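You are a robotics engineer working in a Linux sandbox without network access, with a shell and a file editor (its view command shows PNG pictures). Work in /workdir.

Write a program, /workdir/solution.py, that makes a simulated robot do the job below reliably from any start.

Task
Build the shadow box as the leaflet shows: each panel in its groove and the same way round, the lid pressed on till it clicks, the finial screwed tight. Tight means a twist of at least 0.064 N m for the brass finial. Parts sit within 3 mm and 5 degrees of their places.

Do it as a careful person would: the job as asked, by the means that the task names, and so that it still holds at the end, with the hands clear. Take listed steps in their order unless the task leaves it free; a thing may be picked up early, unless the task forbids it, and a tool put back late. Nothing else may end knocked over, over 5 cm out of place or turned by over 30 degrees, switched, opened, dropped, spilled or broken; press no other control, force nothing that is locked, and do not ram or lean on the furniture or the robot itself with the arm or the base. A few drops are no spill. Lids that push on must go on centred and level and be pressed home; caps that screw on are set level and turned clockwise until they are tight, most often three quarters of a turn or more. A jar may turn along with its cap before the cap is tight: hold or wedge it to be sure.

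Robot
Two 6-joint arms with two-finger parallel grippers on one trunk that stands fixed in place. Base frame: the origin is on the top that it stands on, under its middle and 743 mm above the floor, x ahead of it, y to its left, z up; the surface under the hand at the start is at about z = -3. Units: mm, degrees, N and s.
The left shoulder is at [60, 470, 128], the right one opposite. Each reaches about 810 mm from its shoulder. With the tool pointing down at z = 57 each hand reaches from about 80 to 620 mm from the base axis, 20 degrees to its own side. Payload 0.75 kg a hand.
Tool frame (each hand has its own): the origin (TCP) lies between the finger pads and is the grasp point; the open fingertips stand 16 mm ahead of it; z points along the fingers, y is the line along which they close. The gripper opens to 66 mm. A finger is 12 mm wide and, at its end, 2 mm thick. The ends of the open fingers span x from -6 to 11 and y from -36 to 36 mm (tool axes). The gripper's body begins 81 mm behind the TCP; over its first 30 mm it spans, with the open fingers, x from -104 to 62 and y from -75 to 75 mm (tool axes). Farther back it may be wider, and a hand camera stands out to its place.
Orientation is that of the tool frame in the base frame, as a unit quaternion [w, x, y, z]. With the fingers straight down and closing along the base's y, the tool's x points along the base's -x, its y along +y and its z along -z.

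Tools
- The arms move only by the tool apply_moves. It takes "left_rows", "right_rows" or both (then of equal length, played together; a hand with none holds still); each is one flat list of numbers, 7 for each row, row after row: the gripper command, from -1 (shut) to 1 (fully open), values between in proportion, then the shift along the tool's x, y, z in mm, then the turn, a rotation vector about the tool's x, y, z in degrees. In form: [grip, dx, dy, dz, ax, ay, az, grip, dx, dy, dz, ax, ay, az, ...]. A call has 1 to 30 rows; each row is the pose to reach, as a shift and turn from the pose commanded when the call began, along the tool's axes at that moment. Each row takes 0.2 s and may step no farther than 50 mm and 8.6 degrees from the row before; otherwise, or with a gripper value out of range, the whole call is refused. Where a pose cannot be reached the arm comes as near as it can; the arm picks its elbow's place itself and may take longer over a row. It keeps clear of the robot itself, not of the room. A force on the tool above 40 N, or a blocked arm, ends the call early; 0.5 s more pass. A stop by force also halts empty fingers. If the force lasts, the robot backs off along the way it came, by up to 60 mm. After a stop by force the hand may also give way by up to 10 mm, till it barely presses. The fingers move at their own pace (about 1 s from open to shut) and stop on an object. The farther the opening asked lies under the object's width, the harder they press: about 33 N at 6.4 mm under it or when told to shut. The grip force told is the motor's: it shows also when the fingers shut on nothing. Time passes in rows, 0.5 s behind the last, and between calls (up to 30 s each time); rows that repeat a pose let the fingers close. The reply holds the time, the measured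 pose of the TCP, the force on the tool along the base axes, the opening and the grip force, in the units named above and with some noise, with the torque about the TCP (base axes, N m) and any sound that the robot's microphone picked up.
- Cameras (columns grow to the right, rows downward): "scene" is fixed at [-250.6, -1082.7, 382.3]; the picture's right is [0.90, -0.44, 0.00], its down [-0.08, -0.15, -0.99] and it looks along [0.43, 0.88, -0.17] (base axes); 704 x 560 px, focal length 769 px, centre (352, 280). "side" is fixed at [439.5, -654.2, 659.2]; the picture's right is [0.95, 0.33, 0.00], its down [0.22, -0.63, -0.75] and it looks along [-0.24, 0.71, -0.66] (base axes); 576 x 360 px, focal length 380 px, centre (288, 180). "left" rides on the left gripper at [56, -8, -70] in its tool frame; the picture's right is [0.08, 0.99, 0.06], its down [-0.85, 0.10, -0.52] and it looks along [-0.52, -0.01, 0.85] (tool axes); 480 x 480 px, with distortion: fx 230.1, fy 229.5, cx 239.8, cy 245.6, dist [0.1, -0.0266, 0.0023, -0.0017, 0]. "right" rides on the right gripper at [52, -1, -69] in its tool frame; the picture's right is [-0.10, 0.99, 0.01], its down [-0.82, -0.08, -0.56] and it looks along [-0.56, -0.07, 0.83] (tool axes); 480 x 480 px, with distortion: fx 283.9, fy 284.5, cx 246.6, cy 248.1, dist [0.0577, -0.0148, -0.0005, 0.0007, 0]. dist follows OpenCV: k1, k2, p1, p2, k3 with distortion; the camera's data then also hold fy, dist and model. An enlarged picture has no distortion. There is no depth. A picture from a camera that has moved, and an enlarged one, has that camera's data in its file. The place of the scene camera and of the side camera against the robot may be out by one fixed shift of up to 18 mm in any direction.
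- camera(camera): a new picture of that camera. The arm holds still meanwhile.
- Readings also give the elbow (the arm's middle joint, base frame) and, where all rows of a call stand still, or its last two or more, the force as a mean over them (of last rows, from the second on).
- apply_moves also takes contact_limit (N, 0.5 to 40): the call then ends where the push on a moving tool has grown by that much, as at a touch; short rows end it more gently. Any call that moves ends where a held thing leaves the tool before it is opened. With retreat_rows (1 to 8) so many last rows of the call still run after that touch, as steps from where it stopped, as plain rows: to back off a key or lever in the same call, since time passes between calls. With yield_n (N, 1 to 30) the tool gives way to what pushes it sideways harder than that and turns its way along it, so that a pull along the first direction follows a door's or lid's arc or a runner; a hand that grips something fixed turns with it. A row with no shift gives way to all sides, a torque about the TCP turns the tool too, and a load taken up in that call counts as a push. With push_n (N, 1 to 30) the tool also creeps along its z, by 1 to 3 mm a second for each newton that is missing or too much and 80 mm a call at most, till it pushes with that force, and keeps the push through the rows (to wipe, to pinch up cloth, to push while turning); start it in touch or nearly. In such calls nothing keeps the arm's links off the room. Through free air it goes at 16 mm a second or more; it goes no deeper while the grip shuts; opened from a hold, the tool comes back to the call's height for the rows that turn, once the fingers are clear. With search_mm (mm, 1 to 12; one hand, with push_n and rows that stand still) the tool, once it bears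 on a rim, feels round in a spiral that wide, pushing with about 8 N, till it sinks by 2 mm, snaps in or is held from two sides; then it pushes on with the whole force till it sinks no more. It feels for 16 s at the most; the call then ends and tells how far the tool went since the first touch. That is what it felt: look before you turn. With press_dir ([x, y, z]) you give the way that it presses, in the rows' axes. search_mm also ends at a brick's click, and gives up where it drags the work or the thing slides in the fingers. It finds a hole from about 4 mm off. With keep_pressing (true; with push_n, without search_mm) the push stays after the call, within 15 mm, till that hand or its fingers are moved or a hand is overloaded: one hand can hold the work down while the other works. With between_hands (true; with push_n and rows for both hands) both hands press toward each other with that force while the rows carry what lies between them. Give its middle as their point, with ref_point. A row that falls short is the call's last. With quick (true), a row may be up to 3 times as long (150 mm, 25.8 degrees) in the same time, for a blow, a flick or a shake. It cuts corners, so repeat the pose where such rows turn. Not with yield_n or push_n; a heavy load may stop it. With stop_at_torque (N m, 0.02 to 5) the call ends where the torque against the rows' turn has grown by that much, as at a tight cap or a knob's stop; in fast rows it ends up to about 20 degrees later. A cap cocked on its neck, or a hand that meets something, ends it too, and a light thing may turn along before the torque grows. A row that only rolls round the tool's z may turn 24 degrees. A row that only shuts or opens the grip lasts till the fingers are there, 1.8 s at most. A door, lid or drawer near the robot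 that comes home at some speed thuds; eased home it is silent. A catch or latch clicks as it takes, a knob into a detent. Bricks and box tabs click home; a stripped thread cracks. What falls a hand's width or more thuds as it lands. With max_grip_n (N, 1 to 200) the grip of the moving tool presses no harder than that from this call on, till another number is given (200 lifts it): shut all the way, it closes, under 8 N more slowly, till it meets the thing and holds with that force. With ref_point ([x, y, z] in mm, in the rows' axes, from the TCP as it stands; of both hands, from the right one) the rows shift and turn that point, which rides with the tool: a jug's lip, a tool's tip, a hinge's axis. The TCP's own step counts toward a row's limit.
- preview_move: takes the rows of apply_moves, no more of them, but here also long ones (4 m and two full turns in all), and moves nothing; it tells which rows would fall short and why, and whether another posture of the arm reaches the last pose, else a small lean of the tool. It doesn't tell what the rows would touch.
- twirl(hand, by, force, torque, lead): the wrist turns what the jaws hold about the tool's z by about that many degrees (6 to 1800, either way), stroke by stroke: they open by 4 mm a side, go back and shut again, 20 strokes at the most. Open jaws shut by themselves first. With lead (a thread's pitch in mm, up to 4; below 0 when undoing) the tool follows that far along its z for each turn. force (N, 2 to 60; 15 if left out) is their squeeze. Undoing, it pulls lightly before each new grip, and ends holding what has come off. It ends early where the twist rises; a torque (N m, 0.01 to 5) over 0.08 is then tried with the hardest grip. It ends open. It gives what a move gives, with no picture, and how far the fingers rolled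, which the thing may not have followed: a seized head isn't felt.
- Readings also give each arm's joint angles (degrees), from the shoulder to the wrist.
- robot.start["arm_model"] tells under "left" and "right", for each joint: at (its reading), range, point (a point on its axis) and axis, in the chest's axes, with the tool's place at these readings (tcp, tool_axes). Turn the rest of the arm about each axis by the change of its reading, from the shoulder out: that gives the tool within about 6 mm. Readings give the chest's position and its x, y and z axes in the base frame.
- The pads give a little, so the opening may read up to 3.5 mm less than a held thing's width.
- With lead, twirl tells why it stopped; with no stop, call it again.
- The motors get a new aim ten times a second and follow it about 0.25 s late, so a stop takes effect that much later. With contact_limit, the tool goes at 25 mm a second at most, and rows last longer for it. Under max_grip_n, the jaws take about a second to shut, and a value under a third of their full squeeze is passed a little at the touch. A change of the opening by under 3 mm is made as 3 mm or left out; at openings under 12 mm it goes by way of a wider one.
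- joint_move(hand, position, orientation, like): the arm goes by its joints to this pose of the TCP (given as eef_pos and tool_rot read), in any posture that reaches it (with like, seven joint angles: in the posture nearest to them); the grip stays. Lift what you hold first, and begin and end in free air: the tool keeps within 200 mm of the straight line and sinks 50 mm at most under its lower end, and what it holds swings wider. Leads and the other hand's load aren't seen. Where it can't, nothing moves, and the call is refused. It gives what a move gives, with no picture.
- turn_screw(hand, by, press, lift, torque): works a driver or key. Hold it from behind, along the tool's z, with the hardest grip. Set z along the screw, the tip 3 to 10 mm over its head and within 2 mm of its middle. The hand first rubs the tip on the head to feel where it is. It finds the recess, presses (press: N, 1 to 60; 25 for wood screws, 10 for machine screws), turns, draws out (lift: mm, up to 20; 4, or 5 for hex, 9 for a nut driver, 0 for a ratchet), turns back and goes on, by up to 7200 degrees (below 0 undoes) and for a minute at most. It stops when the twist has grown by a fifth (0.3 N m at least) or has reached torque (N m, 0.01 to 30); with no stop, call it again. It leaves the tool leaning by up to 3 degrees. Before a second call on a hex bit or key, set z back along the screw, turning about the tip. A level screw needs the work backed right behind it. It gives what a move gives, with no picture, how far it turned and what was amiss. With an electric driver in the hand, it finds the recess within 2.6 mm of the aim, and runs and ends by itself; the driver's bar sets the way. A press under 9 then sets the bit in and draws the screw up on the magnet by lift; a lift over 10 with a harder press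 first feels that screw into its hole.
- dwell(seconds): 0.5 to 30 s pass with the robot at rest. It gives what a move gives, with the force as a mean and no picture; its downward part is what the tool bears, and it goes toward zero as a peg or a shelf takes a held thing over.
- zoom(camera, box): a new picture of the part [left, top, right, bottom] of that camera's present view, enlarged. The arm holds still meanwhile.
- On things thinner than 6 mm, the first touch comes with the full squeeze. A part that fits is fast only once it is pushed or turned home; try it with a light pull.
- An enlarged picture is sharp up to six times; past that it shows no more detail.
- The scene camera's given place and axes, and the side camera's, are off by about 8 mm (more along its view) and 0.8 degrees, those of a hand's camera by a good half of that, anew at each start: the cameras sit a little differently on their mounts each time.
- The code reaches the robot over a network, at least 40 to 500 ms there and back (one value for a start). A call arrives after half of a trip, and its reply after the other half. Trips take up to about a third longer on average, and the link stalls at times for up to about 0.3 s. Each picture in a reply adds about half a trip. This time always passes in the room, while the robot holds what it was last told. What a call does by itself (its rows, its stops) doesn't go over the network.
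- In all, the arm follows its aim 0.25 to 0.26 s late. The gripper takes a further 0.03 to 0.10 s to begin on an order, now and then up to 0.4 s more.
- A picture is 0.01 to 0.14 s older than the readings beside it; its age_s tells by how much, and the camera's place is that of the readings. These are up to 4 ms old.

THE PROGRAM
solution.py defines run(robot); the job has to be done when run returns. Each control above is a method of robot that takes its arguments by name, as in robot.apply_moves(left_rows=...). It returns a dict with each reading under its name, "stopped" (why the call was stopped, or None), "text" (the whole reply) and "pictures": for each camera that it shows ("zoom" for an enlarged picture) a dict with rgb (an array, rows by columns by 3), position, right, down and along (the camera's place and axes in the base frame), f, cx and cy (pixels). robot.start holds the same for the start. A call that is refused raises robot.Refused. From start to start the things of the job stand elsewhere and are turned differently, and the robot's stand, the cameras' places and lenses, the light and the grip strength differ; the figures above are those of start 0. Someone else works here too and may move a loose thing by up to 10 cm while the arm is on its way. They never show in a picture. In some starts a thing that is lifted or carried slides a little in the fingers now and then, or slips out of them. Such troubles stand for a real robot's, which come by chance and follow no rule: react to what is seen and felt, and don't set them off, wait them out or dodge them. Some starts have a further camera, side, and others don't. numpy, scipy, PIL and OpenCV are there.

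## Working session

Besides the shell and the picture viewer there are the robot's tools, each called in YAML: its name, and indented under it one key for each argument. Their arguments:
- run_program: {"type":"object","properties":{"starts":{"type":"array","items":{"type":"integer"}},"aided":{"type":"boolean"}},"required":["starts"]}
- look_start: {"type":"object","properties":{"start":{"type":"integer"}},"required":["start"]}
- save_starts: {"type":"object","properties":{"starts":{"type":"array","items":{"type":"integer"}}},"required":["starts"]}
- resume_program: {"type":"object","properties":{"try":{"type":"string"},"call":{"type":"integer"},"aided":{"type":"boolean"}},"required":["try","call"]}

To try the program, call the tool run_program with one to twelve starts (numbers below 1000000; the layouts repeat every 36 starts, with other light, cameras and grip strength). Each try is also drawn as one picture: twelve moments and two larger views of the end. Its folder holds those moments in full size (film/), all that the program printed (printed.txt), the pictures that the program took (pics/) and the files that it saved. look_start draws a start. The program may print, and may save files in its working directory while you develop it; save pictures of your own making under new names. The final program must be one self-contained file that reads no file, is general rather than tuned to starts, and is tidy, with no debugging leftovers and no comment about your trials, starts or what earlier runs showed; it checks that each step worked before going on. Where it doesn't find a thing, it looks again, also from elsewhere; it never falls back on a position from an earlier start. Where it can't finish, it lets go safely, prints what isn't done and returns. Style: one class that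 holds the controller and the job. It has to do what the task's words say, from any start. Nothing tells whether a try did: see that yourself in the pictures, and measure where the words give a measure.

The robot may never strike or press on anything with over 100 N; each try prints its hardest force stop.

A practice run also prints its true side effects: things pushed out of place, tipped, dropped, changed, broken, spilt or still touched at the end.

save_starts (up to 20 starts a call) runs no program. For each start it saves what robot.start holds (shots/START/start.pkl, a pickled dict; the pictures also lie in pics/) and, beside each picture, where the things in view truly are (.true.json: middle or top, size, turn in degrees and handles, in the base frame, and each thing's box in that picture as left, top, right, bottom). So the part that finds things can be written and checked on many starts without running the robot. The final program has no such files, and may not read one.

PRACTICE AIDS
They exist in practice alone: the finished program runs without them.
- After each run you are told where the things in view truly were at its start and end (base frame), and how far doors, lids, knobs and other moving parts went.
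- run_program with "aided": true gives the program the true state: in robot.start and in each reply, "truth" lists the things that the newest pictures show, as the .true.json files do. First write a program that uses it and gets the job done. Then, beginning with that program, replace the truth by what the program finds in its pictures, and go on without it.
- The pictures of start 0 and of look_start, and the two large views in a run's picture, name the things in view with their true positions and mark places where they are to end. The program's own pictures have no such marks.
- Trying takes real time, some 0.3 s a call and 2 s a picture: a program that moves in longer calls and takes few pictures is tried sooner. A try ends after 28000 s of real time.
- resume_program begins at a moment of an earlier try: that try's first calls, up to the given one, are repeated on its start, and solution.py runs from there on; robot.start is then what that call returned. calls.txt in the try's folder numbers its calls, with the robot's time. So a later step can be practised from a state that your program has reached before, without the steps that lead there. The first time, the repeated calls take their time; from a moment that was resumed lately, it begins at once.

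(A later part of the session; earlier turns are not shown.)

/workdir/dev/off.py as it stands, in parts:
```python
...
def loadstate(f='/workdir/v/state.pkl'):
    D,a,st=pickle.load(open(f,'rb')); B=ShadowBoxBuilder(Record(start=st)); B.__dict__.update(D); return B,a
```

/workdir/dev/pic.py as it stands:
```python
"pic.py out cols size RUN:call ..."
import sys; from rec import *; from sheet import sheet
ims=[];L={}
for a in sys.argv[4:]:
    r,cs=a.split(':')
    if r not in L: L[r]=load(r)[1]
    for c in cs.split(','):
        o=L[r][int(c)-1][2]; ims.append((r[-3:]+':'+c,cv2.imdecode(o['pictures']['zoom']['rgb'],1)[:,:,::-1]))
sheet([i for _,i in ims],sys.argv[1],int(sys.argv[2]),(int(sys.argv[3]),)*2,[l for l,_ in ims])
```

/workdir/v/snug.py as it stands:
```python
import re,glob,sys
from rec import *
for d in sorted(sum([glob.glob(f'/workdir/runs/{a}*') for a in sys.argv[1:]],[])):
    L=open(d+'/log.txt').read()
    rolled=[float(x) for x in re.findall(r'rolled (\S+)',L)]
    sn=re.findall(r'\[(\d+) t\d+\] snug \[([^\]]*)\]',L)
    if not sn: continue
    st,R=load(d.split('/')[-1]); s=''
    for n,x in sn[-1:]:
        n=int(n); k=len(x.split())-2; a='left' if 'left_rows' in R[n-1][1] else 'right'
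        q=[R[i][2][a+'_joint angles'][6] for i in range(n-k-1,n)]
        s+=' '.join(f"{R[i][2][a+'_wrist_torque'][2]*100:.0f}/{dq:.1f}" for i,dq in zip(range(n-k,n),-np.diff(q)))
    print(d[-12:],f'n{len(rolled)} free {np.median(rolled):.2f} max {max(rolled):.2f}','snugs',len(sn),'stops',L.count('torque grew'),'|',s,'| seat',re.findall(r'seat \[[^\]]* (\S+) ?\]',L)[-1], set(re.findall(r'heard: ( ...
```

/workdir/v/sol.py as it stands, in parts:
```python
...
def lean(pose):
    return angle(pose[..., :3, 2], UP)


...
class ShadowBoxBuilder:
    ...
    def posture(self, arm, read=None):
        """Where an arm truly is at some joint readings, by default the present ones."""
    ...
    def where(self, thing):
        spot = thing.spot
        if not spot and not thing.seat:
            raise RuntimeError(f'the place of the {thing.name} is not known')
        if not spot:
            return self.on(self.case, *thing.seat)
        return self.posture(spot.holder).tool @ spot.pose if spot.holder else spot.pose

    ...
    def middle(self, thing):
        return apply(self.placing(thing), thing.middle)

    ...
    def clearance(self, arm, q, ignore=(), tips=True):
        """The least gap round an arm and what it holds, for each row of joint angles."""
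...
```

View /workdir/v/a.png

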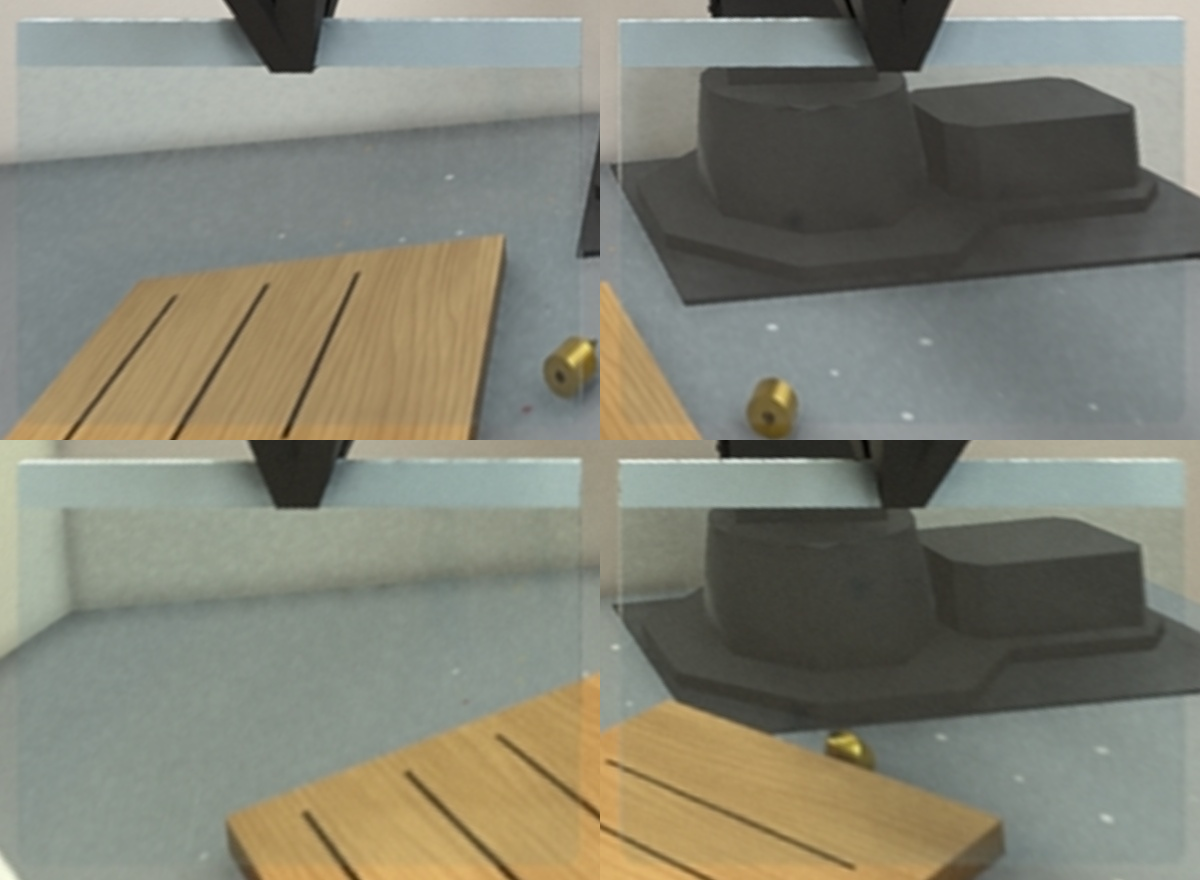

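run_program:
  starts: [267,268,269,270,271,272,273,274,275,276]

```text
start 267: the program ran to its end; ended at 2051 s after 1006 calls; force stops 0; side effects: none; picture: runs/076_start267/film.png
truly, at the start (base frame, mm): grooved case middle [295.0, 66.0, 52.0], turned -35.0 degrees; sky panel middle [420.0, -193.0, 49.0], turned 81.0 degrees; hills panel middle [382.0, -187.0, 49.0], turned -99.0 degrees; village panel middle [242.0, 327.0, 49.0], turned -76.0 degrees; forest panel middle [345.0, -181.0, 49.0], turned -99.0 degrees; stag panel middle [333.0, 350.0, 49.0], turned -76.0 degrees; clear pane middle [287.0, 338.0, 49.0], turned 104.0 degrees; gabled lid middle [236.0, -231.0, 34.0], turned -112.0 degrees; brass finial middle [174.0, 347.0, 22.0], turned 25.0 degrees; panel board middle [340.0, -180.0, 5.0], turned -99.0 degrees; shadow box leaflet middle [561.0, 60.0, 130.0], turned -86.0 degrees; slotted board middle [265.0, 333.0, 5.0], turned -76.0 degrees
truly, at the end (base frame, mm): grooved case middle [191.0, 3.0, 52.0], turned -166.0 degrees; sky panel middle [198.0, -22.0, 58.0], turned -166.0 degrees; hills panel middle [195.0, -12.0, 58.0], turned -166.0 degrees; village panel middle [192.0, -2.0, 58.0], turned -166.0 degrees; forest panel middle [190.0, 8.0, 58.0], turned -166.0 degrees; stag panel middle [187.0, 18.0, 58.0], turned -166.0 degrees; clear pane middle [185.0, 28.0, 58.0], turned -166.0 degrees; gabled lid middle [191.0, 3.0, 125.0], turned -166.0 degrees; brass finial middle [191.0, 3.0, 156.0], turned -148.0 degrees; slotted board middle [263.0, 333.0, 5.0], turned -76.0 degrees; panel board middle [337.0, -182.0, 5.0], turned -100.0 degrees
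set the finial on: stopped in row 8 (left hand): the held thing left the tool; the commanded pose is now the measured one
set the finial on: stopped in row 6 (left hand): the held thing left the tool; the commanded pose is now the measured one
set the finial on: stopped in row 7 (left hand): the held thing left the tool; the commanded pose is now the measured one
The shadow box is built.

start 268: the program ran to its end; ended at 1718 s after 783 calls; force stops 0; side effects: none; picture: runs/076_start268/film.png
truly, at the start (base frame, mm): grooved case middle [207.0, -3.0, 56.0], turned -100.0 degrees; sky panel middle [270.0, 322.0, 52.0], turned 99.0 degrees; hills panel middle [318.0, 330.0, 52.0], turned -81.0 degrees; village panel middle [278.0, -212.0, 52.0], turned -86.0 degrees; forest panel middle [356.0, -207.0, 52.0], turned 93.0 degrees; stag panel middle [317.0, -209.0, 52.0], turned 94.0 degrees; clear pane middle [222.0, 314.0, 52.0], turned 99.0 degrees; gabled lid middle [175.0, -261.0, 41.0], turned 180.0 degrees; brass finial middle [142.0, 364.0, 25.0], turned 16.0 degrees; two-hook tree half middle [357.0, -735.0, 108.0], turned -85.0 degrees; four-hook tree half middle [438.0, -749.0, 103.0], turned -85.0 degrees; slotted board middle [246.0, 318.0, 8.0], turned -81.0 degrees; tree board middle [397.0, -737.0, 8.0], turned -85.0 degrees; panel board middle [273.0, -212.0, 8.0], turned -87.0 degrees; shadow box leaflet middle [492.0, 85.0, 132.0], turned -84.0 degrees
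truly, at the end (base frame, mm): grooved case middle [194.0, 12.0, 56.0], turned 0.0 degrees; sky panel middle [194.0, 39.0, 62.0], turned 0.0 degrees; hills panel middle [194.0, 28.0, 62.0], turned 0.0 degrees; village panel middle [194.0, 17.0, 62.0], turned 0.0 degrees; forest panel middle [194.0, 7.0, 62.0], turned 0.0 degrees; stag panel middle [194.0, -4.0, 62.0], turned 0.0 degrees; clear pane middle [195.0, -15.0, 62.0], turned -180.0 degrees; gabled lid middle [194.0, 12.0, 130.0], turned -180.0 degrees; brass finial middle [194.0, 12.0, 163.0], turned -137.0 degrees; slotted board middle [247.0, 319.0, 8.0], turned -81.0 degrees; panel board middle [272.0, -212.0, 8.0], turned -86.0 degrees; shadow box leaflet middle [492.0, 85.0, 132.0], turned -84.0 degrees
The shadow box is built.

start 269: the program ran to its end; ended at 2630 s after 1201 calls; force stops 0; side effects: none; picture: runs/076_start269/film.png
truly, at the start (base frame, mm): grooved case middle [315.0, 24.0, 56.0], turned -106.0 degrees; sky panel middle [338.0, -230.0, 53.0], turned 80.0 degrees; hills panel middle [254.0, -216.0, 53.0], turned 80.0 degrees; village panel middle [358.0, 300.0, 53.0], turned 84.0 degrees; forest panel middle [296.0, -223.0, 53.0], turned 80.0 degrees; stag panel middle [411.0, 295.0, 53.0], turned -95.0 degrees; clear pane middle [305.0, 306.0, 53.0], turned -96.0 degrees; gabled lid middle [158.0, -249.0, 40.0], turned 97.0 degrees; brass finial middle [242.0, 369.0, 23.0], turned 16.0 degrees; slotted board middle [332.0, 303.0, 4.0], turned -96.0 degrees; panel board middle [249.0, -215.0, 4.0], turned -100.0 degrees; shadow box leaflet middle [565.0, 21.0, 128.0], turned -96.0 degrees
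truly, at the end (base frame, mm): grooved case middle [191.0, 2.0, 56.0], turned 180.0 degrees; hills panel middle [191.0, -15.0, 63.0], turned 179.0 degrees; village panel middle [191.0, -4.0, 63.0], turned 180.0 degrees; forest panel middle [191.0, 8.0, 63.0], turned 179.0 degrees; stag panel middle [191.0, 20.0, 63.0], turned 180.0 degrees; clear pane middle [190.0, 31.0, 63.0], turned 179.0 degrees; gabled lid middle [191.0, 2.0, 138.0], turned -1.0 degrees; brass finial middle [191.0, 2.0, 174.0], turned -144.0 degrees; panel board middle [248.0, -215.0, 4.0], turned -100.0 degrees; slotted board middle [330.0, 304.0, 4.0], turned -96.0 degrees
fit the clear pane: stopped in row 8 (left hand): the held thing left the tool; the commanded pose is now the measured one
fit the clear pane: the clear pane is not between the fingers
set the finial on: stopped in row 7 (left hand): the held thing left the tool; the commanded pose is now the measured one
set the finial on: stopped in row 9 (left hand): the held thing left the tool; the commanded pose is now the measured one
set the finial on: stopped in row 6 (left hand): the held thing left the tool; the commanded pose is now the measured one
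set the finial on: the finial is not between the fingers
The shadow box is built.

start 270: the program ran to its end; ended at 1457 s after 689 calls; force stops 0; side effects: none; picture: runs/076_start270/film.png
truly, at the start (base frame, mm): grooved case middle [258.0, 19.0, 57.0], turned -124.0 degrees; sky panel middle [216.0, 286.0, 54.0], turned -78.0 degrees; hills panel middle [266.0, 296.0, 54.0], turned 102.0 degrees; village panel middle [316.0, 307.0, 54.0], turned 102.0 degrees; forest panel middle [317.0, -253.0, 54.0], turned 82.0 degrees; stag panel middle [277.0, -248.0, 54.0], turned 82.0 degrees; clear pane middle [355.0, -259.0, 54.0], turned -98.0 degrees; gabled lid middle [173.0, -220.0, 42.0], turned 39.0 degrees; brass finial middle [94.0, 340.0, 9.0], turned 67.0 degrees; shadow box leaflet middle [530.0, -3.0, 132.0], turned -78.0 degrees; slotted board middle [241.0, 291.0, 7.0], turned -78.0 degrees; panel board middle [272.0, -247.0, 7.0], turned -98.0 degrees
truly, at the end (base frame, mm): grooved case middle [199.0, 0.0, 57.0], turned 0.0 degrees; sky panel middle [199.0, 28.0, 64.0], turned 0.0 degrees; hills panel middle [199.0, 16.0, 64.0], turned 0.0 degrees; village panel middle [198.0, 5.0, 64.0], turned 0.0 degrees; forest panel middle [198.0, -5.0, 64.0], turned 0.0 degrees; stag panel middle [199.0, -17.0, 64.0], turned 0.0 degrees; clear pane middle [199.0, -28.0, 64.0], turned -180.0 degrees; gabled lid middle [199.0, 0.0, 136.0], turned 0.0 degrees; brass finial middle [199.0, 0.0, 170.0], turned 76.0 degrees; slotted board middle [240.0, 292.0, 7.0], turned -78.0 degrees; panel board middle [270.0, -248.0, 7.0], turned -98.0 degrees
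The shadow box is built.

start 271: the program ran to its end; ended at 2000 s after 927 calls; force stops 2, the hardest at 48 N; side effects: none; picture: runs/076_start271/film.png
truly, at the start (base frame, mm): grooved case middle [250.0, 44.0, 51.0], turned 67.0 degrees; sky panel middle [389.0, 285.0, 48.0], turned 77.0 degrees; hills panel middle [351.0, 294.0, 48.0], turned -103.0 degrees; village panel middle [196.0, -251.0, 48.0], turned 83.0 degrees; forest panel middle [312.0, 302.0, 48.0], turned -103.0 degrees; stag panel middle [245.0, -257.0, 48.0], turned 83.0 degrees; clear pane middle [294.0, -263.0, 48.0], turned 83.0 degrees; gabled lid middle [85.0, -278.0, 29.0], turned -87.0 degrees; brass finial middle [174.0, 317.0, 5.0], turned -76.0 degrees; panel board middle [307.0, 303.0, 3.0], turned -103.0 degrees; slotted board middle [220.0, -254.0, 3.0], turned -97.0 degrees
truly, at the end (base frame, mm): grooved case middle [200.0, 0.0, 51.0], turned -1.0 degrees; sky panel middle [201.0, 27.0, 58.0], turned 0.0 degrees; hills panel middle [200.0, 17.0, 58.0], turned -1.0 degrees; village panel middle [200.0, 6.0, 58.0], turned -1.0 degrees; forest panel middle [200.0, -5.0, 58.0], turned -1.0 degrees; stag panel middle [200.0, -16.0, 58.0], turned -1.0 degrees; clear pane middle [200.0, -27.0, 58.0], turned 0.0 degrees; gabled lid middle [200.0, 0.0, 127.0], turned 179.0 degrees; brass finial middle [200.0, 0.0, 160.0], turned -92.0 degrees; slotted board middle [220.0, -254.0, 3.0], turned -97.0 degrees; panel board middle [304.0, 305.0, 3.0], turned -103.0 degrees; shadow box leaflet middle [480.0, -43.0, 128.0], turned -101.0 degrees
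set the finial on: the finial is no longer where it was
set the finial on: stopped in row 8 (left hand): the held thing left the tool; the commanded pose is now the measured one
set the finial on: stopped in row 4 (left hand): the held thing left the tool; the commanded pose is now the measured one
set the finial on: the left hand has met something
set the finial on: stopped in row 4 (left hand): the force on the tool passed its limit at 46 N (the readings are from after the stop); the commanded pose is now the measured one
set the finial on: stopped in row 3 (left hand): the force on the tool passed its limit at 48 N (the readings are from after the stop); the commanded pose is now the measured one
The shadow box is built.

start 272: the program ran to its end; ended at 1766 s after 806 calls; force stops 0; side effects: none; picture: runs/076_start272/film.png
truly, at the start (base frame, mm): grooved case middle [253.0, -29.0, 58.0], turned -3.0 degrees; sky panel middle [385.0, -229.0, 54.0], turned 96.0 degrees; hills panel middle [303.0, -237.0, 54.0], turned 96.0 degrees; village panel middle [182.0, 243.0, 54.0], turned -67.0 degrees; forest panel middle [344.0, -233.0, 54.0], turned 96.0 degrees; stag panel middle [277.0, 284.0, 54.0], turned -67.0 degrees; clear pane middle [230.0, 264.0, 54.0], turned 113.0 degrees; gabled lid middle [251.0, -316.0, 42.0], turned 93.0 degrees; brass finial middle [68.0, 230.0, 9.0], turned -83.0 degrees; shadow box leaflet middle [496.0, 141.0, 131.0], turned -93.0 degrees; panel board middle [298.0, -238.0, 7.0], turned -84.0 degrees; slotted board middle [206.0, 253.0, 7.0], turned -67.0 degrees
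truly, at the end (base frame, mm): grooved case middle [194.0, 0.0, 58.0], turned 180.0 degrees; sky panel middle [193.0, -29.0, 64.0], turned 180.0 degrees; hills panel middle [194.0, -17.0, 64.0], turned 180.0 degrees; village panel middle [193.0, -6.0, 64.0], turned 180.0 degrees; forest panel middle [194.0, 5.0, 64.0], turned 180.0 degrees; stag panel middle [193.0, 16.0, 64.0], turned 180.0 degrees; clear pane middle [194.0, 28.0, 64.0], turned 0.0 degrees; gabled lid middle [194.0, 0.0, 137.0], turned 0.0 degrees; brass finial middle [194.0, 0.0, 171.0], turned 69.0 degrees; slotted board middle [205.0, 254.0, 7.0], turned -66.0 degrees; panel board middle [298.0, -238.0, 7.0], turned -84.0 degrees; shadow box leaflet middle [496.0, 141.0, 131.0], turned -93.0 degrees
fit the sky panel: stopped in row 4 (right hand): the held thing left the tool; the commanded pose is now the measured one
fit the village panel: stopped in row 4 (left hand): the held thing left the tool; the commanded pose is now the measured one
set the finial on: stopped in row 5 (left hand): the held thing left the tool; the commanded pose is now the measured one
The shadow box is built.

start 273: the program ran to its end; ended at 1614 s after 714 calls; force stops 0; side effects: none; picture: runs/076_start273/film.png
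truly, at the start (base frame, mm): grooved case middle [350.0, 88.0, 49.0], turned 149.0 degrees; sky panel middle [432.0, -169.0, 46.0], turned 87.0 degrees; hills panel middle [395.0, -167.0, 46.0], turned -93.0 degrees; village panel middle [242.0, 355.0, 46.0], turned -94.0 degrees; forest panel middle [358.0, -165.0, 46.0], turned -93.0 degrees; stag panel middle [334.0, 348.0, 46.0], turned -94.0 degrees; clear pane middle [288.0, 352.0, 46.0], turned 86.0 degrees; gabled lid middle [233.0, -134.0, 31.0], turned 115.0 degrees; brass finial middle [242.0, 479.0, 5.0], turned 70.0 degrees; panel board middle [354.0, -165.0, 3.0], turned -93.0 degrees; slotted board middle [265.0, 354.0, 3.0], turned -94.0 degrees; shadow box leaflet middle [564.0, 167.0, 128.0], turned -86.0 degrees
truly, at the end (base frame, mm): grooved case middle [181.0, 15.0, 49.0], turned -164.0 degrees; sky panel middle [188.0, -9.0, 55.0], turned -164.0 degrees; hills panel middle [185.0, 1.0, 55.0], turned -164.0 degrees; village panel middle [182.0, 11.0, 55.0], turned -164.0 degrees; forest panel middle [180.0, 20.0, 55.0], turned -164.0 degrees; stag panel middle [177.0, 30.0, 55.0], turned -165.0 degrees; clear pane middle [174.0, 40.0, 55.0], turned 16.0 degrees; gabled lid middle [181.0, 15.0, 120.0], turned -164.0 degrees; brass finial middle [181.0, 15.0, 151.0], turned -163.0 degrees; slotted board middle [261.0, 355.0, 3.0], turned -95.0 degrees; panel board middle [352.0, -166.0, 3.0], turned -94.0 degrees; shadow box leaflet middle [564.0, 167.0, 128.0], turned -86.0 degrees
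fit the sky panel: the case is not where it should be
The shadow box is built.

start 274: the program ran to its end; ended at 1625 s after 671 calls; force stops 0; side effects: none; picture: runs/076_start274/film.png
truly, at the start (base frame, mm): grooved case middle [165.0, -11.0, 59.0], turned 95.0 degrees; sky panel middle [240.0, -266.0, 56.0], turned -107.0 degrees; hills panel middle [281.0, -279.0, 56.0], turned 73.0 degrees; village panel middle [407.0, 201.0, 56.0], turned 78.0 degrees; forest panel middle [200.0, -254.0, 56.0], turned -107.0 degrees; stag panel middle [303.0, 224.0, 56.0], turned 78.0 degrees; clear pane middle [355.0, 213.0, 56.0], turned 78.0 degrees; gabled lid middle [107.0, -231.0, 44.0], turned -88.0 degrees; brass finial middle [182.0, 300.0, 9.0], turned 27.0 degrees; shadow box leaflet middle [493.0, -100.0, 131.0], turned -105.0 degrees; slotted board middle [329.0, 218.0, 7.0], turned -102.0 degrees; panel board middle [195.0, -252.0, 7.0], turned -107.0 degrees
truly, at the end (base frame, mm): grooved case middle [193.0, 1.0, 59.0], turned 180.0 degrees; sky panel middle [193.0, -28.0, 66.0], turned 180.0 degrees; hills panel middle [193.0, -17.0, 66.0], turned 180.0 degrees; village panel middle [193.0, -5.0, 66.0], turned 180.0 degrees; forest panel middle [192.0, 7.0, 66.0], turned 180.0 degrees; stag panel middle [194.0, 19.0, 66.0], turned 180.0 degrees; clear pane middle [193.0, 30.0, 66.0], turned 180.0 degrees; gabled lid middle [193.0, 1.0, 141.0], turned 180.0 degrees; brass finial middle [193.0, 1.0, 176.0], turned 6.0 degrees; panel board middle [195.0, -253.0, 7.0], turned -108.0 degrees; slotted board middle [328.0, 219.0, 7.0], turned -102.0 degrees; shadow box leaflet middle [493.0, -100.0, 131.0], turned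 -105.0 degrees
fit the sky panel: the sky panel did not enter its groove
The shadow box is built.

start 275: the program ran to its end; ended at 2628 s after 1311 calls; force stops 0; side effects: none; picture: runs/076_start275/film.png
truly, at the start (base frame, mm): grooved case middle [366.0, 54.0, 48.0], turned 82.0 degrees; sky panel middle [445.0, 268.0, 45.0], turned 82.0 degrees; hills panel middle [437.0, -199.0, 45.0], turned 93.0 degrees; village panel middle [370.0, 278.0, 45.0], turned 82.0 degrees; forest panel middle [390.0, -201.0, 45.0], turned 93.0 degrees; stag panel middle [407.0, 273.0, 45.0], turned 82.0 degrees; clear pane middle [342.0, -204.0, 45.0], turned -88.0 degrees; gabled lid middle [268.0, -280.0, 30.0], turned 71.0 degrees; brass finial middle [245.0, 315.0, 3.0], turned -179.0 degrees; panel board middle [365.0, 279.0, 1.0], turned -98.0 degrees; shadow box leaflet middle [603.0, 55.0, 126.0], turned -94.0 degrees; slotted board middle [366.0, -203.0, 1.0], turned -87.0 degrees
truly, at the end (base frame, mm): grooved case middle [198.0, 1.0, 48.0], turned 1.0 degrees; sky panel middle [198.0, 27.0, 54.0], turned 1.0 degrees; hills panel middle [198.0, 17.0, 54.0], turned 1.0 degrees; village panel middle [198.0, 6.0, 54.0], turned 1.0 degrees; forest panel middle [198.0, -4.0, 54.0], turned 1.0 degrees; stag panel middle [198.0, -15.0, 54.0], turned 1.0 degrees; clear pane middle [199.0, -25.0, 54.0], turned -179.0 degrees; gabled lid middle [198.0, 1.0, 121.0], turned 1.0 degrees; brass finial middle [198.0, 1.0, 153.0], turned 148.0 degrees; panel board middle [363.0, 283.0, 1.0], turned -99.0 degrees; slotted board middle [365.0, -203.0, 1.0], turned -87.0 degrees
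fit the sky panel: stopped in row 13 (left hand): the held thing left the tool; the commanded pose is now the measured one
press the lid on: stopped in row 11 (right hand): the held thing left the tool; the commanded pose is now the measured one
set the finial on: stopped in row 5 (left hand): the held thing left the tool; the commanded pose is now the measured one
screw the finial tight: stopped in row 16 (left hand): the held thing left the tool; the commanded pose is now the measured one
screw the finial tight: stopped in row 19 (left hand): the held thing left the tool; the commanded pose is now the measured one
screw the finial tight: stopped in row 19 (left hand): the held thing left the tool; the commanded pose is now the measured one
screw the finial tight: stopped in row 13 (left hand): the held thing left the tool; the commanded pose is now the measured one
The shadow box is built.

start 276: the program ran to its end; ended at 1499 s after 719 calls; force stops 0; side effects: none; picture: runs/076_start276/film.png
truly, at the start (base frame, mm): grooved case middle [276.0, -17.0, 52.0], turned -87.0 degrees; sky panel middle [326.0, -300.0, 49.0], turned 80.0 degrees; hills panel middle [399.0, 212.0, 49.0], turned -102.0 degrees; village panel middle [289.0, -294.0, 49.0], turned 81.0 degrees; forest panel middle [445.0, 203.0, 49.0], turned 78.0 degrees; stag panel middle [352.0, 222.0, 49.0], turned -102.0 degrees; clear pane middle [251.0, -287.0, 49.0], turned -100.0 degrees; gabled lid middle [152.0, -272.0, 38.0], turned -131.0 degrees; brass finial middle [242.0, 340.0, 7.0], turned -10.0 degrees; shadow box leaflet middle [525.0, -96.0, 130.0], turned -104.0 degrees; slotted board middle [375.0, 217.0, 5.0], turned -102.0 degrees; panel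 board middle [246.0, -287.0, 5.0], turned -100.0 degrees
truly, at the end (base frame, mm): grooved case middle [181.0, -5.0, 52.0], turned 1.0 degrees; sky panel middle [181.0, 20.0, 58.0], turned 1.0 degrees; hills panel middle [180.0, 10.0, 58.0], turned 1.0 degrees; village panel middle [181.0, 0.0, 58.0], turned 1.0 degrees; forest panel middle [180.0, -11.0, 58.0], turned 1.0 degrees; stag panel middle [181.0, -21.0, 58.0], turned 1.0 degrees; clear pane middle [181.0, -31.0, 58.0], turned -179.0 degrees; gabled lid middle [181.0, -5.0, 125.0], turned -179.0 degrees; brass finial middle [181.0, -5.0, 157.0], turned -36.0 degrees; panel board middle [245.0, -287.0, 5.0], turned -100.0 degrees; slotted board middle [372.0, 218.0, 5.0], turned -102.0 degrees; shadow box leaflet middle [525.0, -96.0, 130.0], turned -104.0 degrees
set the finial on: stopped in row 5 (left hand): the held thing left the tool; the commanded pose is now the measured one
The shadow box is built.
```

```bash
cd /workdir && cp -r src src_076 && ./py v/snug.py 076 | cut -c1-170; grep -n "plan\|place \|FAIL pick\|FAIL stand\|approach\|finial 0\|grip" runs/076_start271/log.txt | awk -F'[][ ]' '$2>520 && $2<800' | cut -d: -f2- | cut -c1-170 | tail -42
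```

```text
076_start267 n20 free 0.05 max 0.07 snugs 4 stops 4 | 15/2.0 12/2.7 11/2.5 8/2.6 10/2.4 11/2.8 12/2.2 19/2.2 22/2.8 25/2.2 26/2.5 | seat -0.4 
076_start268 n25 free 0.05 max 0.15 snugs 1 stops 0 | 20/2.4 29/2.2 26/2.6 27/2.4 | seat -0.7 
076_start269 n22 free 0.05 max 0.10 snugs 1 stops 1 | 29/1.7 34/2.4 30/2.6 29/2.6 | seat -0.5 
076_start270 n18 free 0.06 max 0.08 snugs 1 stops 1 | 18/1.9 13/2.8 16/2.3 21/2.3 19/2.8 27/2.2 32/2.3 | seat -0.5 
076_start271 n19 free 0.07 max 0.10 snugs 1 stops 1 | 24/2.1 26/2.1 31/2.7 33/2.5 | seat -0.7 
076_start272 n17 free 0.06 max 0.10 snugs 1 stops 1 | 33/1.5 30/2.8 26/2.3 22/2.8 | seat -0.3 
076_start273 n18 free 0.06 max 0.16 snugs 1 stops 0 | 15/1.9 28/2.5 28/2.3 28/2.5 | seat -0.3 
076_start274 n17 free 0.05 max 0.09 snugs 1 stops 1 | 30/1.8 26/2.6 27/2.7 23/2.2 | seat -0.5 
076_start275 n23 free 0.05 max 0.12 snugs 8 stops 7 | 15/2.0 14/3.0 17/2.1 15/3.0 14/2.0 15/2.8 13/2.3 9/2.7 15/2.3 7/2.9 11/2.1 9/2.6 11/2.4 16/2.5 18/2.3 | seat -0.4 
076_start276 n18 free 0.06 max 0.09 snugs 1 stops 1 | 13/2.1 13/2.6 15/2.6 18/2.4 16/2.3 15/2.8 17/2.4 10/2.4 14/2.4 11/2.8 11/2.5 7/2.6 11/2.3 13/2.4 18/2.5 | seat -0.5 
[524 t1154] plan 69.71 66 180 0 0.00 0.00
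[525 t1155] plan 315.30 90 270 20 0.00 164.04
[526 t1157] place [375.  455.    5.6] 1.40
[531 t1164]   see 531 l finial 0.87 131 [ 0.5 -0.8  0.1 -0.1 -0.   0.6] misfit 0.24
[536 t1174]   approach [0.5 1.2 0.8 0.2] [-0.7  0.6  0.6 -0.4] [-0.1  0.4 -0.9 -0.2] [-0.   0.3  0.9 -0.2]
[537 t1175]   grip 18.60
[538 t1178] FAIL pick stopped in row 8 (left hand): the held thing left the tool; the commanded pose is now the measured one
[538 t1178] FAIL stand_finial stopped in row 8 (left hand): the held thing left the tool; the commanded pose is now the measured one
[566 t1224]   see 563 l finial 0.94 112 [-0.  -0.1 -0.1 -0.5 -0.  -0.1] misfit 0.10
[566 t1224]   see 566 l finial 0.77 112 [-0.2  0.8  1.6  0.6  0.2 -0.2] misfit 1.35
[568 t1234] plan 66.15 54 180 0 0.00 0.00
[569 t1236] plan 157.15 90 90 20 0.00 0.00
[570 t1237] place [125.  155.    6.4] 3.39
[575 t1245]   see 575 l finial 0.82 136 [ 0.2 -0.6  0.1 -0.1 -0.1  0.2] misfit 0.07
[580 t1254]   approach [-0.8 -0.4  0.6  0.1] [ 0.7  0.8 -0.1 -0.2] [ 0.5 -1.  -0.6 -0. ] [ 0.5  0.2  0.6 -0.1]
[581 t1256]   grip 18.20
[585 t1265]   approach [-0.6 -1.6  0.6  0.1] [ 0.6 -0.5 -0.1  0.2]
[605 t1299]   see 605 l finial 0.87 137 [-0.2  0.6 -0.6 -0.8 -0.2 -0.2] misfit 0.08
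[605 t1299]   see 602 l finial 0.84 138 [ 0.1 -0.4  1.1  0.7  0.2 -0.1] misfit 0.37
[609 t1310]   see 609 l finial 0.86 129 [ 0.3  0.1 -0.1 -0.   0.   0.1] misfit 0.05
[614 t1320]   approach [-0.9  0.2  0.7 -0.3] [-1.3 -0.1 -0.3 -0.2] [-0.9 -0.6 -0.4 -0.2] [-0.8 -0.3  0.2 -0.2]
[615 t1322]   grip 18.20
[648 t1387]   see 644 l finial 0.90 142 [ 0.2 -0.1 -0.5  0.3  0.6  0.4] misfit 0.06
[648 t1387]   see 648 l finial 0.89 136 [-0.2  0.5  0.9 -0.4 -0.8 -0. ] misfit 1.68
[654 t1402]   see 654 l finial 0.85 136 [ 0.4 -0.1  0.  -0.1  0.1  0.2] misfit 0.13
[658 t1410] FAIL pick the left hand has met something
[687 t1472]   see 683 l finial 0.91 132 [ 0.1  0.  -0.2  0.   0.3  0.1] misfit 0.01
[687 t1472]   see 687 l finial 0.91 126 [-0.4 -0.3  1.1  0.2 -1.2  0.2] misfit 1.00
[693 t1487]   see 693 l finial 0.85 136 [ 0.4  0.1 -0.  -0.   0.1  0.1] misfit 0.21
[698 t1497] FAIL pick stopped in row 4 (left hand): the force on the tool passed its limit at 46 N (the readings are from after the stop); the commanded pose is now the m
[727 t1550]   see 727 l finial 0.89 138 [-0.2 -1.   0.2  1.6 -0.7 -0.5] misfit 0.15
[727 t1550]   see 723 l finial 0.86 136 [ 0.1  0.6  1.2 -0.8  0.4 -0. ] misfit 0.77
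[733 t1567]   see 733 l finial 0.86 136 [ 0.  -0.1 -0.2 -0.1  0.1  0.1] misfit 0.42
[738 t1577] FAIL pick stopped in row 3 (left hand): the force on the tool passed its limit at 48 N (the readings are from after the stop); the commanded pose is now the m
[764 t1617]   see 761 l finial 0.87 138 [-0.   0.  -0.1 -0.1 -0.  -0.4] misfit 0.01
[764 t1617]   see 764 l finial 0.90 126 [ 0.4 -0.7  2.2  0.7  0.3 -0.1] misfit 0.61
[771 t1637]   see 771 l finial 0.84 136 [ 0.3  0.2 -0.3 -0.   0.1  0.1] misfit 0.34
[776 t1647]   approach [-1.6 -0.2  1.8 -0.1] [ 1.  -0.7 -0.  -0.1] [ 0.5  0.1  0.6 -0. ] [-0.1  0.7 -0.1 -0. ]
[777 t1648]   grip 18.10
[785 t1666]   see 785 r finial 0.94 63 [ 0.4 -0.3 -1.3  1.1  0.  -0. ] misfit 0.60
[790 t1679]   see 790 r finial 0.90 57 [-0.1 -0.1  0.2  0.4 -0.2  0. ] misfit 0.60
[795 t1687]   see 795 r finial 0.91 61 [-0.   0.2  0.1 -0.4  0.   0. ] misfit 0.23
```

```bash
cd /workdir && cat > v/t.py <<'E'
from off import *
import re
run='076_start271'
N=sorted(int(re.findall(r'state(\d+)',f)[0]) for f in glob.glob(f'runs/{run}/state*.pkl'))
for n in [n for n in N if 650<n<745]:
    B,_=loadstate(f'runs/{run}/state{n}.pkl'); a=B.arms[0]; p=B.posture(a)
    if B.finial.spot and p.tool[2,3]<200: print(n,'fin',B.middle(B.finial).round(),round(lean(B.where(B.finial))),'tool',p.tool[:3,3].round(),'x',p.tool[:3,0],'q',p.q.round(),'clr',B.clearance(a,p.q,[B.finial]),B.readings['left_wrist_force'],B.readings['left_wrist_torque'])
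E
./py v/t.py; ./py dev/pic.py v/a.png 3 400 076_start271:629,644,654 2>&1 | tail -1; ls runs/076_start271/film | tr '\n' ' '
```

```text
658 fin [210.  99.   9.] 0 tool [212.  94.  37.] x [-0.76 -0.65  0.01] q [ -68.   17.  106.   -0.   55. -108.] clr [-0.95] [-6.1, 18.6, 28.8] [-2.97, -1.28, 0.04]
698 fin [210. 100.   8.] 0 tool [212.  92.  36.] x [-0.77 -0.64  0.02] q [ -68.   17.  106.    0.   54. -108.] clr [-1.46] [0.0, -1.0, 2.5] [-0.08, -0.06, -0.02]
738 fin [210.  99.   9.] 0 tool [211.  93.  37.] x [-0.77 -0.64  0.01] q [ -69.   17.  106.    1.   54. -109.] clr [-1.33] [0.0, -0.5, 1.5] [-0.09, 0.0, 0.02]
KeyError: 'zoom'
00_0s.png 01_50s.png 02_120s.png 03_198s.png 04_304s.png 05_492s.png 06_683s.png 07_987s.png 08_1155s.png 09_1424s.png 10_1662s.png 11_2000s.png 
```

```bash
cd /workdir && ./py dev/pic.py v/b.png 2 400 076_start271:644,654 2>&1 | tail -1; python -c "
import cv2,numpy as np
a=cv2.imread('runs/076_start271/film/09_1424s.png'); b=cv2.imread('v/b.png'); a=cv2.resize(a,None,fx=b.shape[0]/a.shape[0],fy=b.shape[0]/a.shape[0]); cv2.imwrite('v/a.png',np.hstack([a,b]))"
```

```text
(no output)
```

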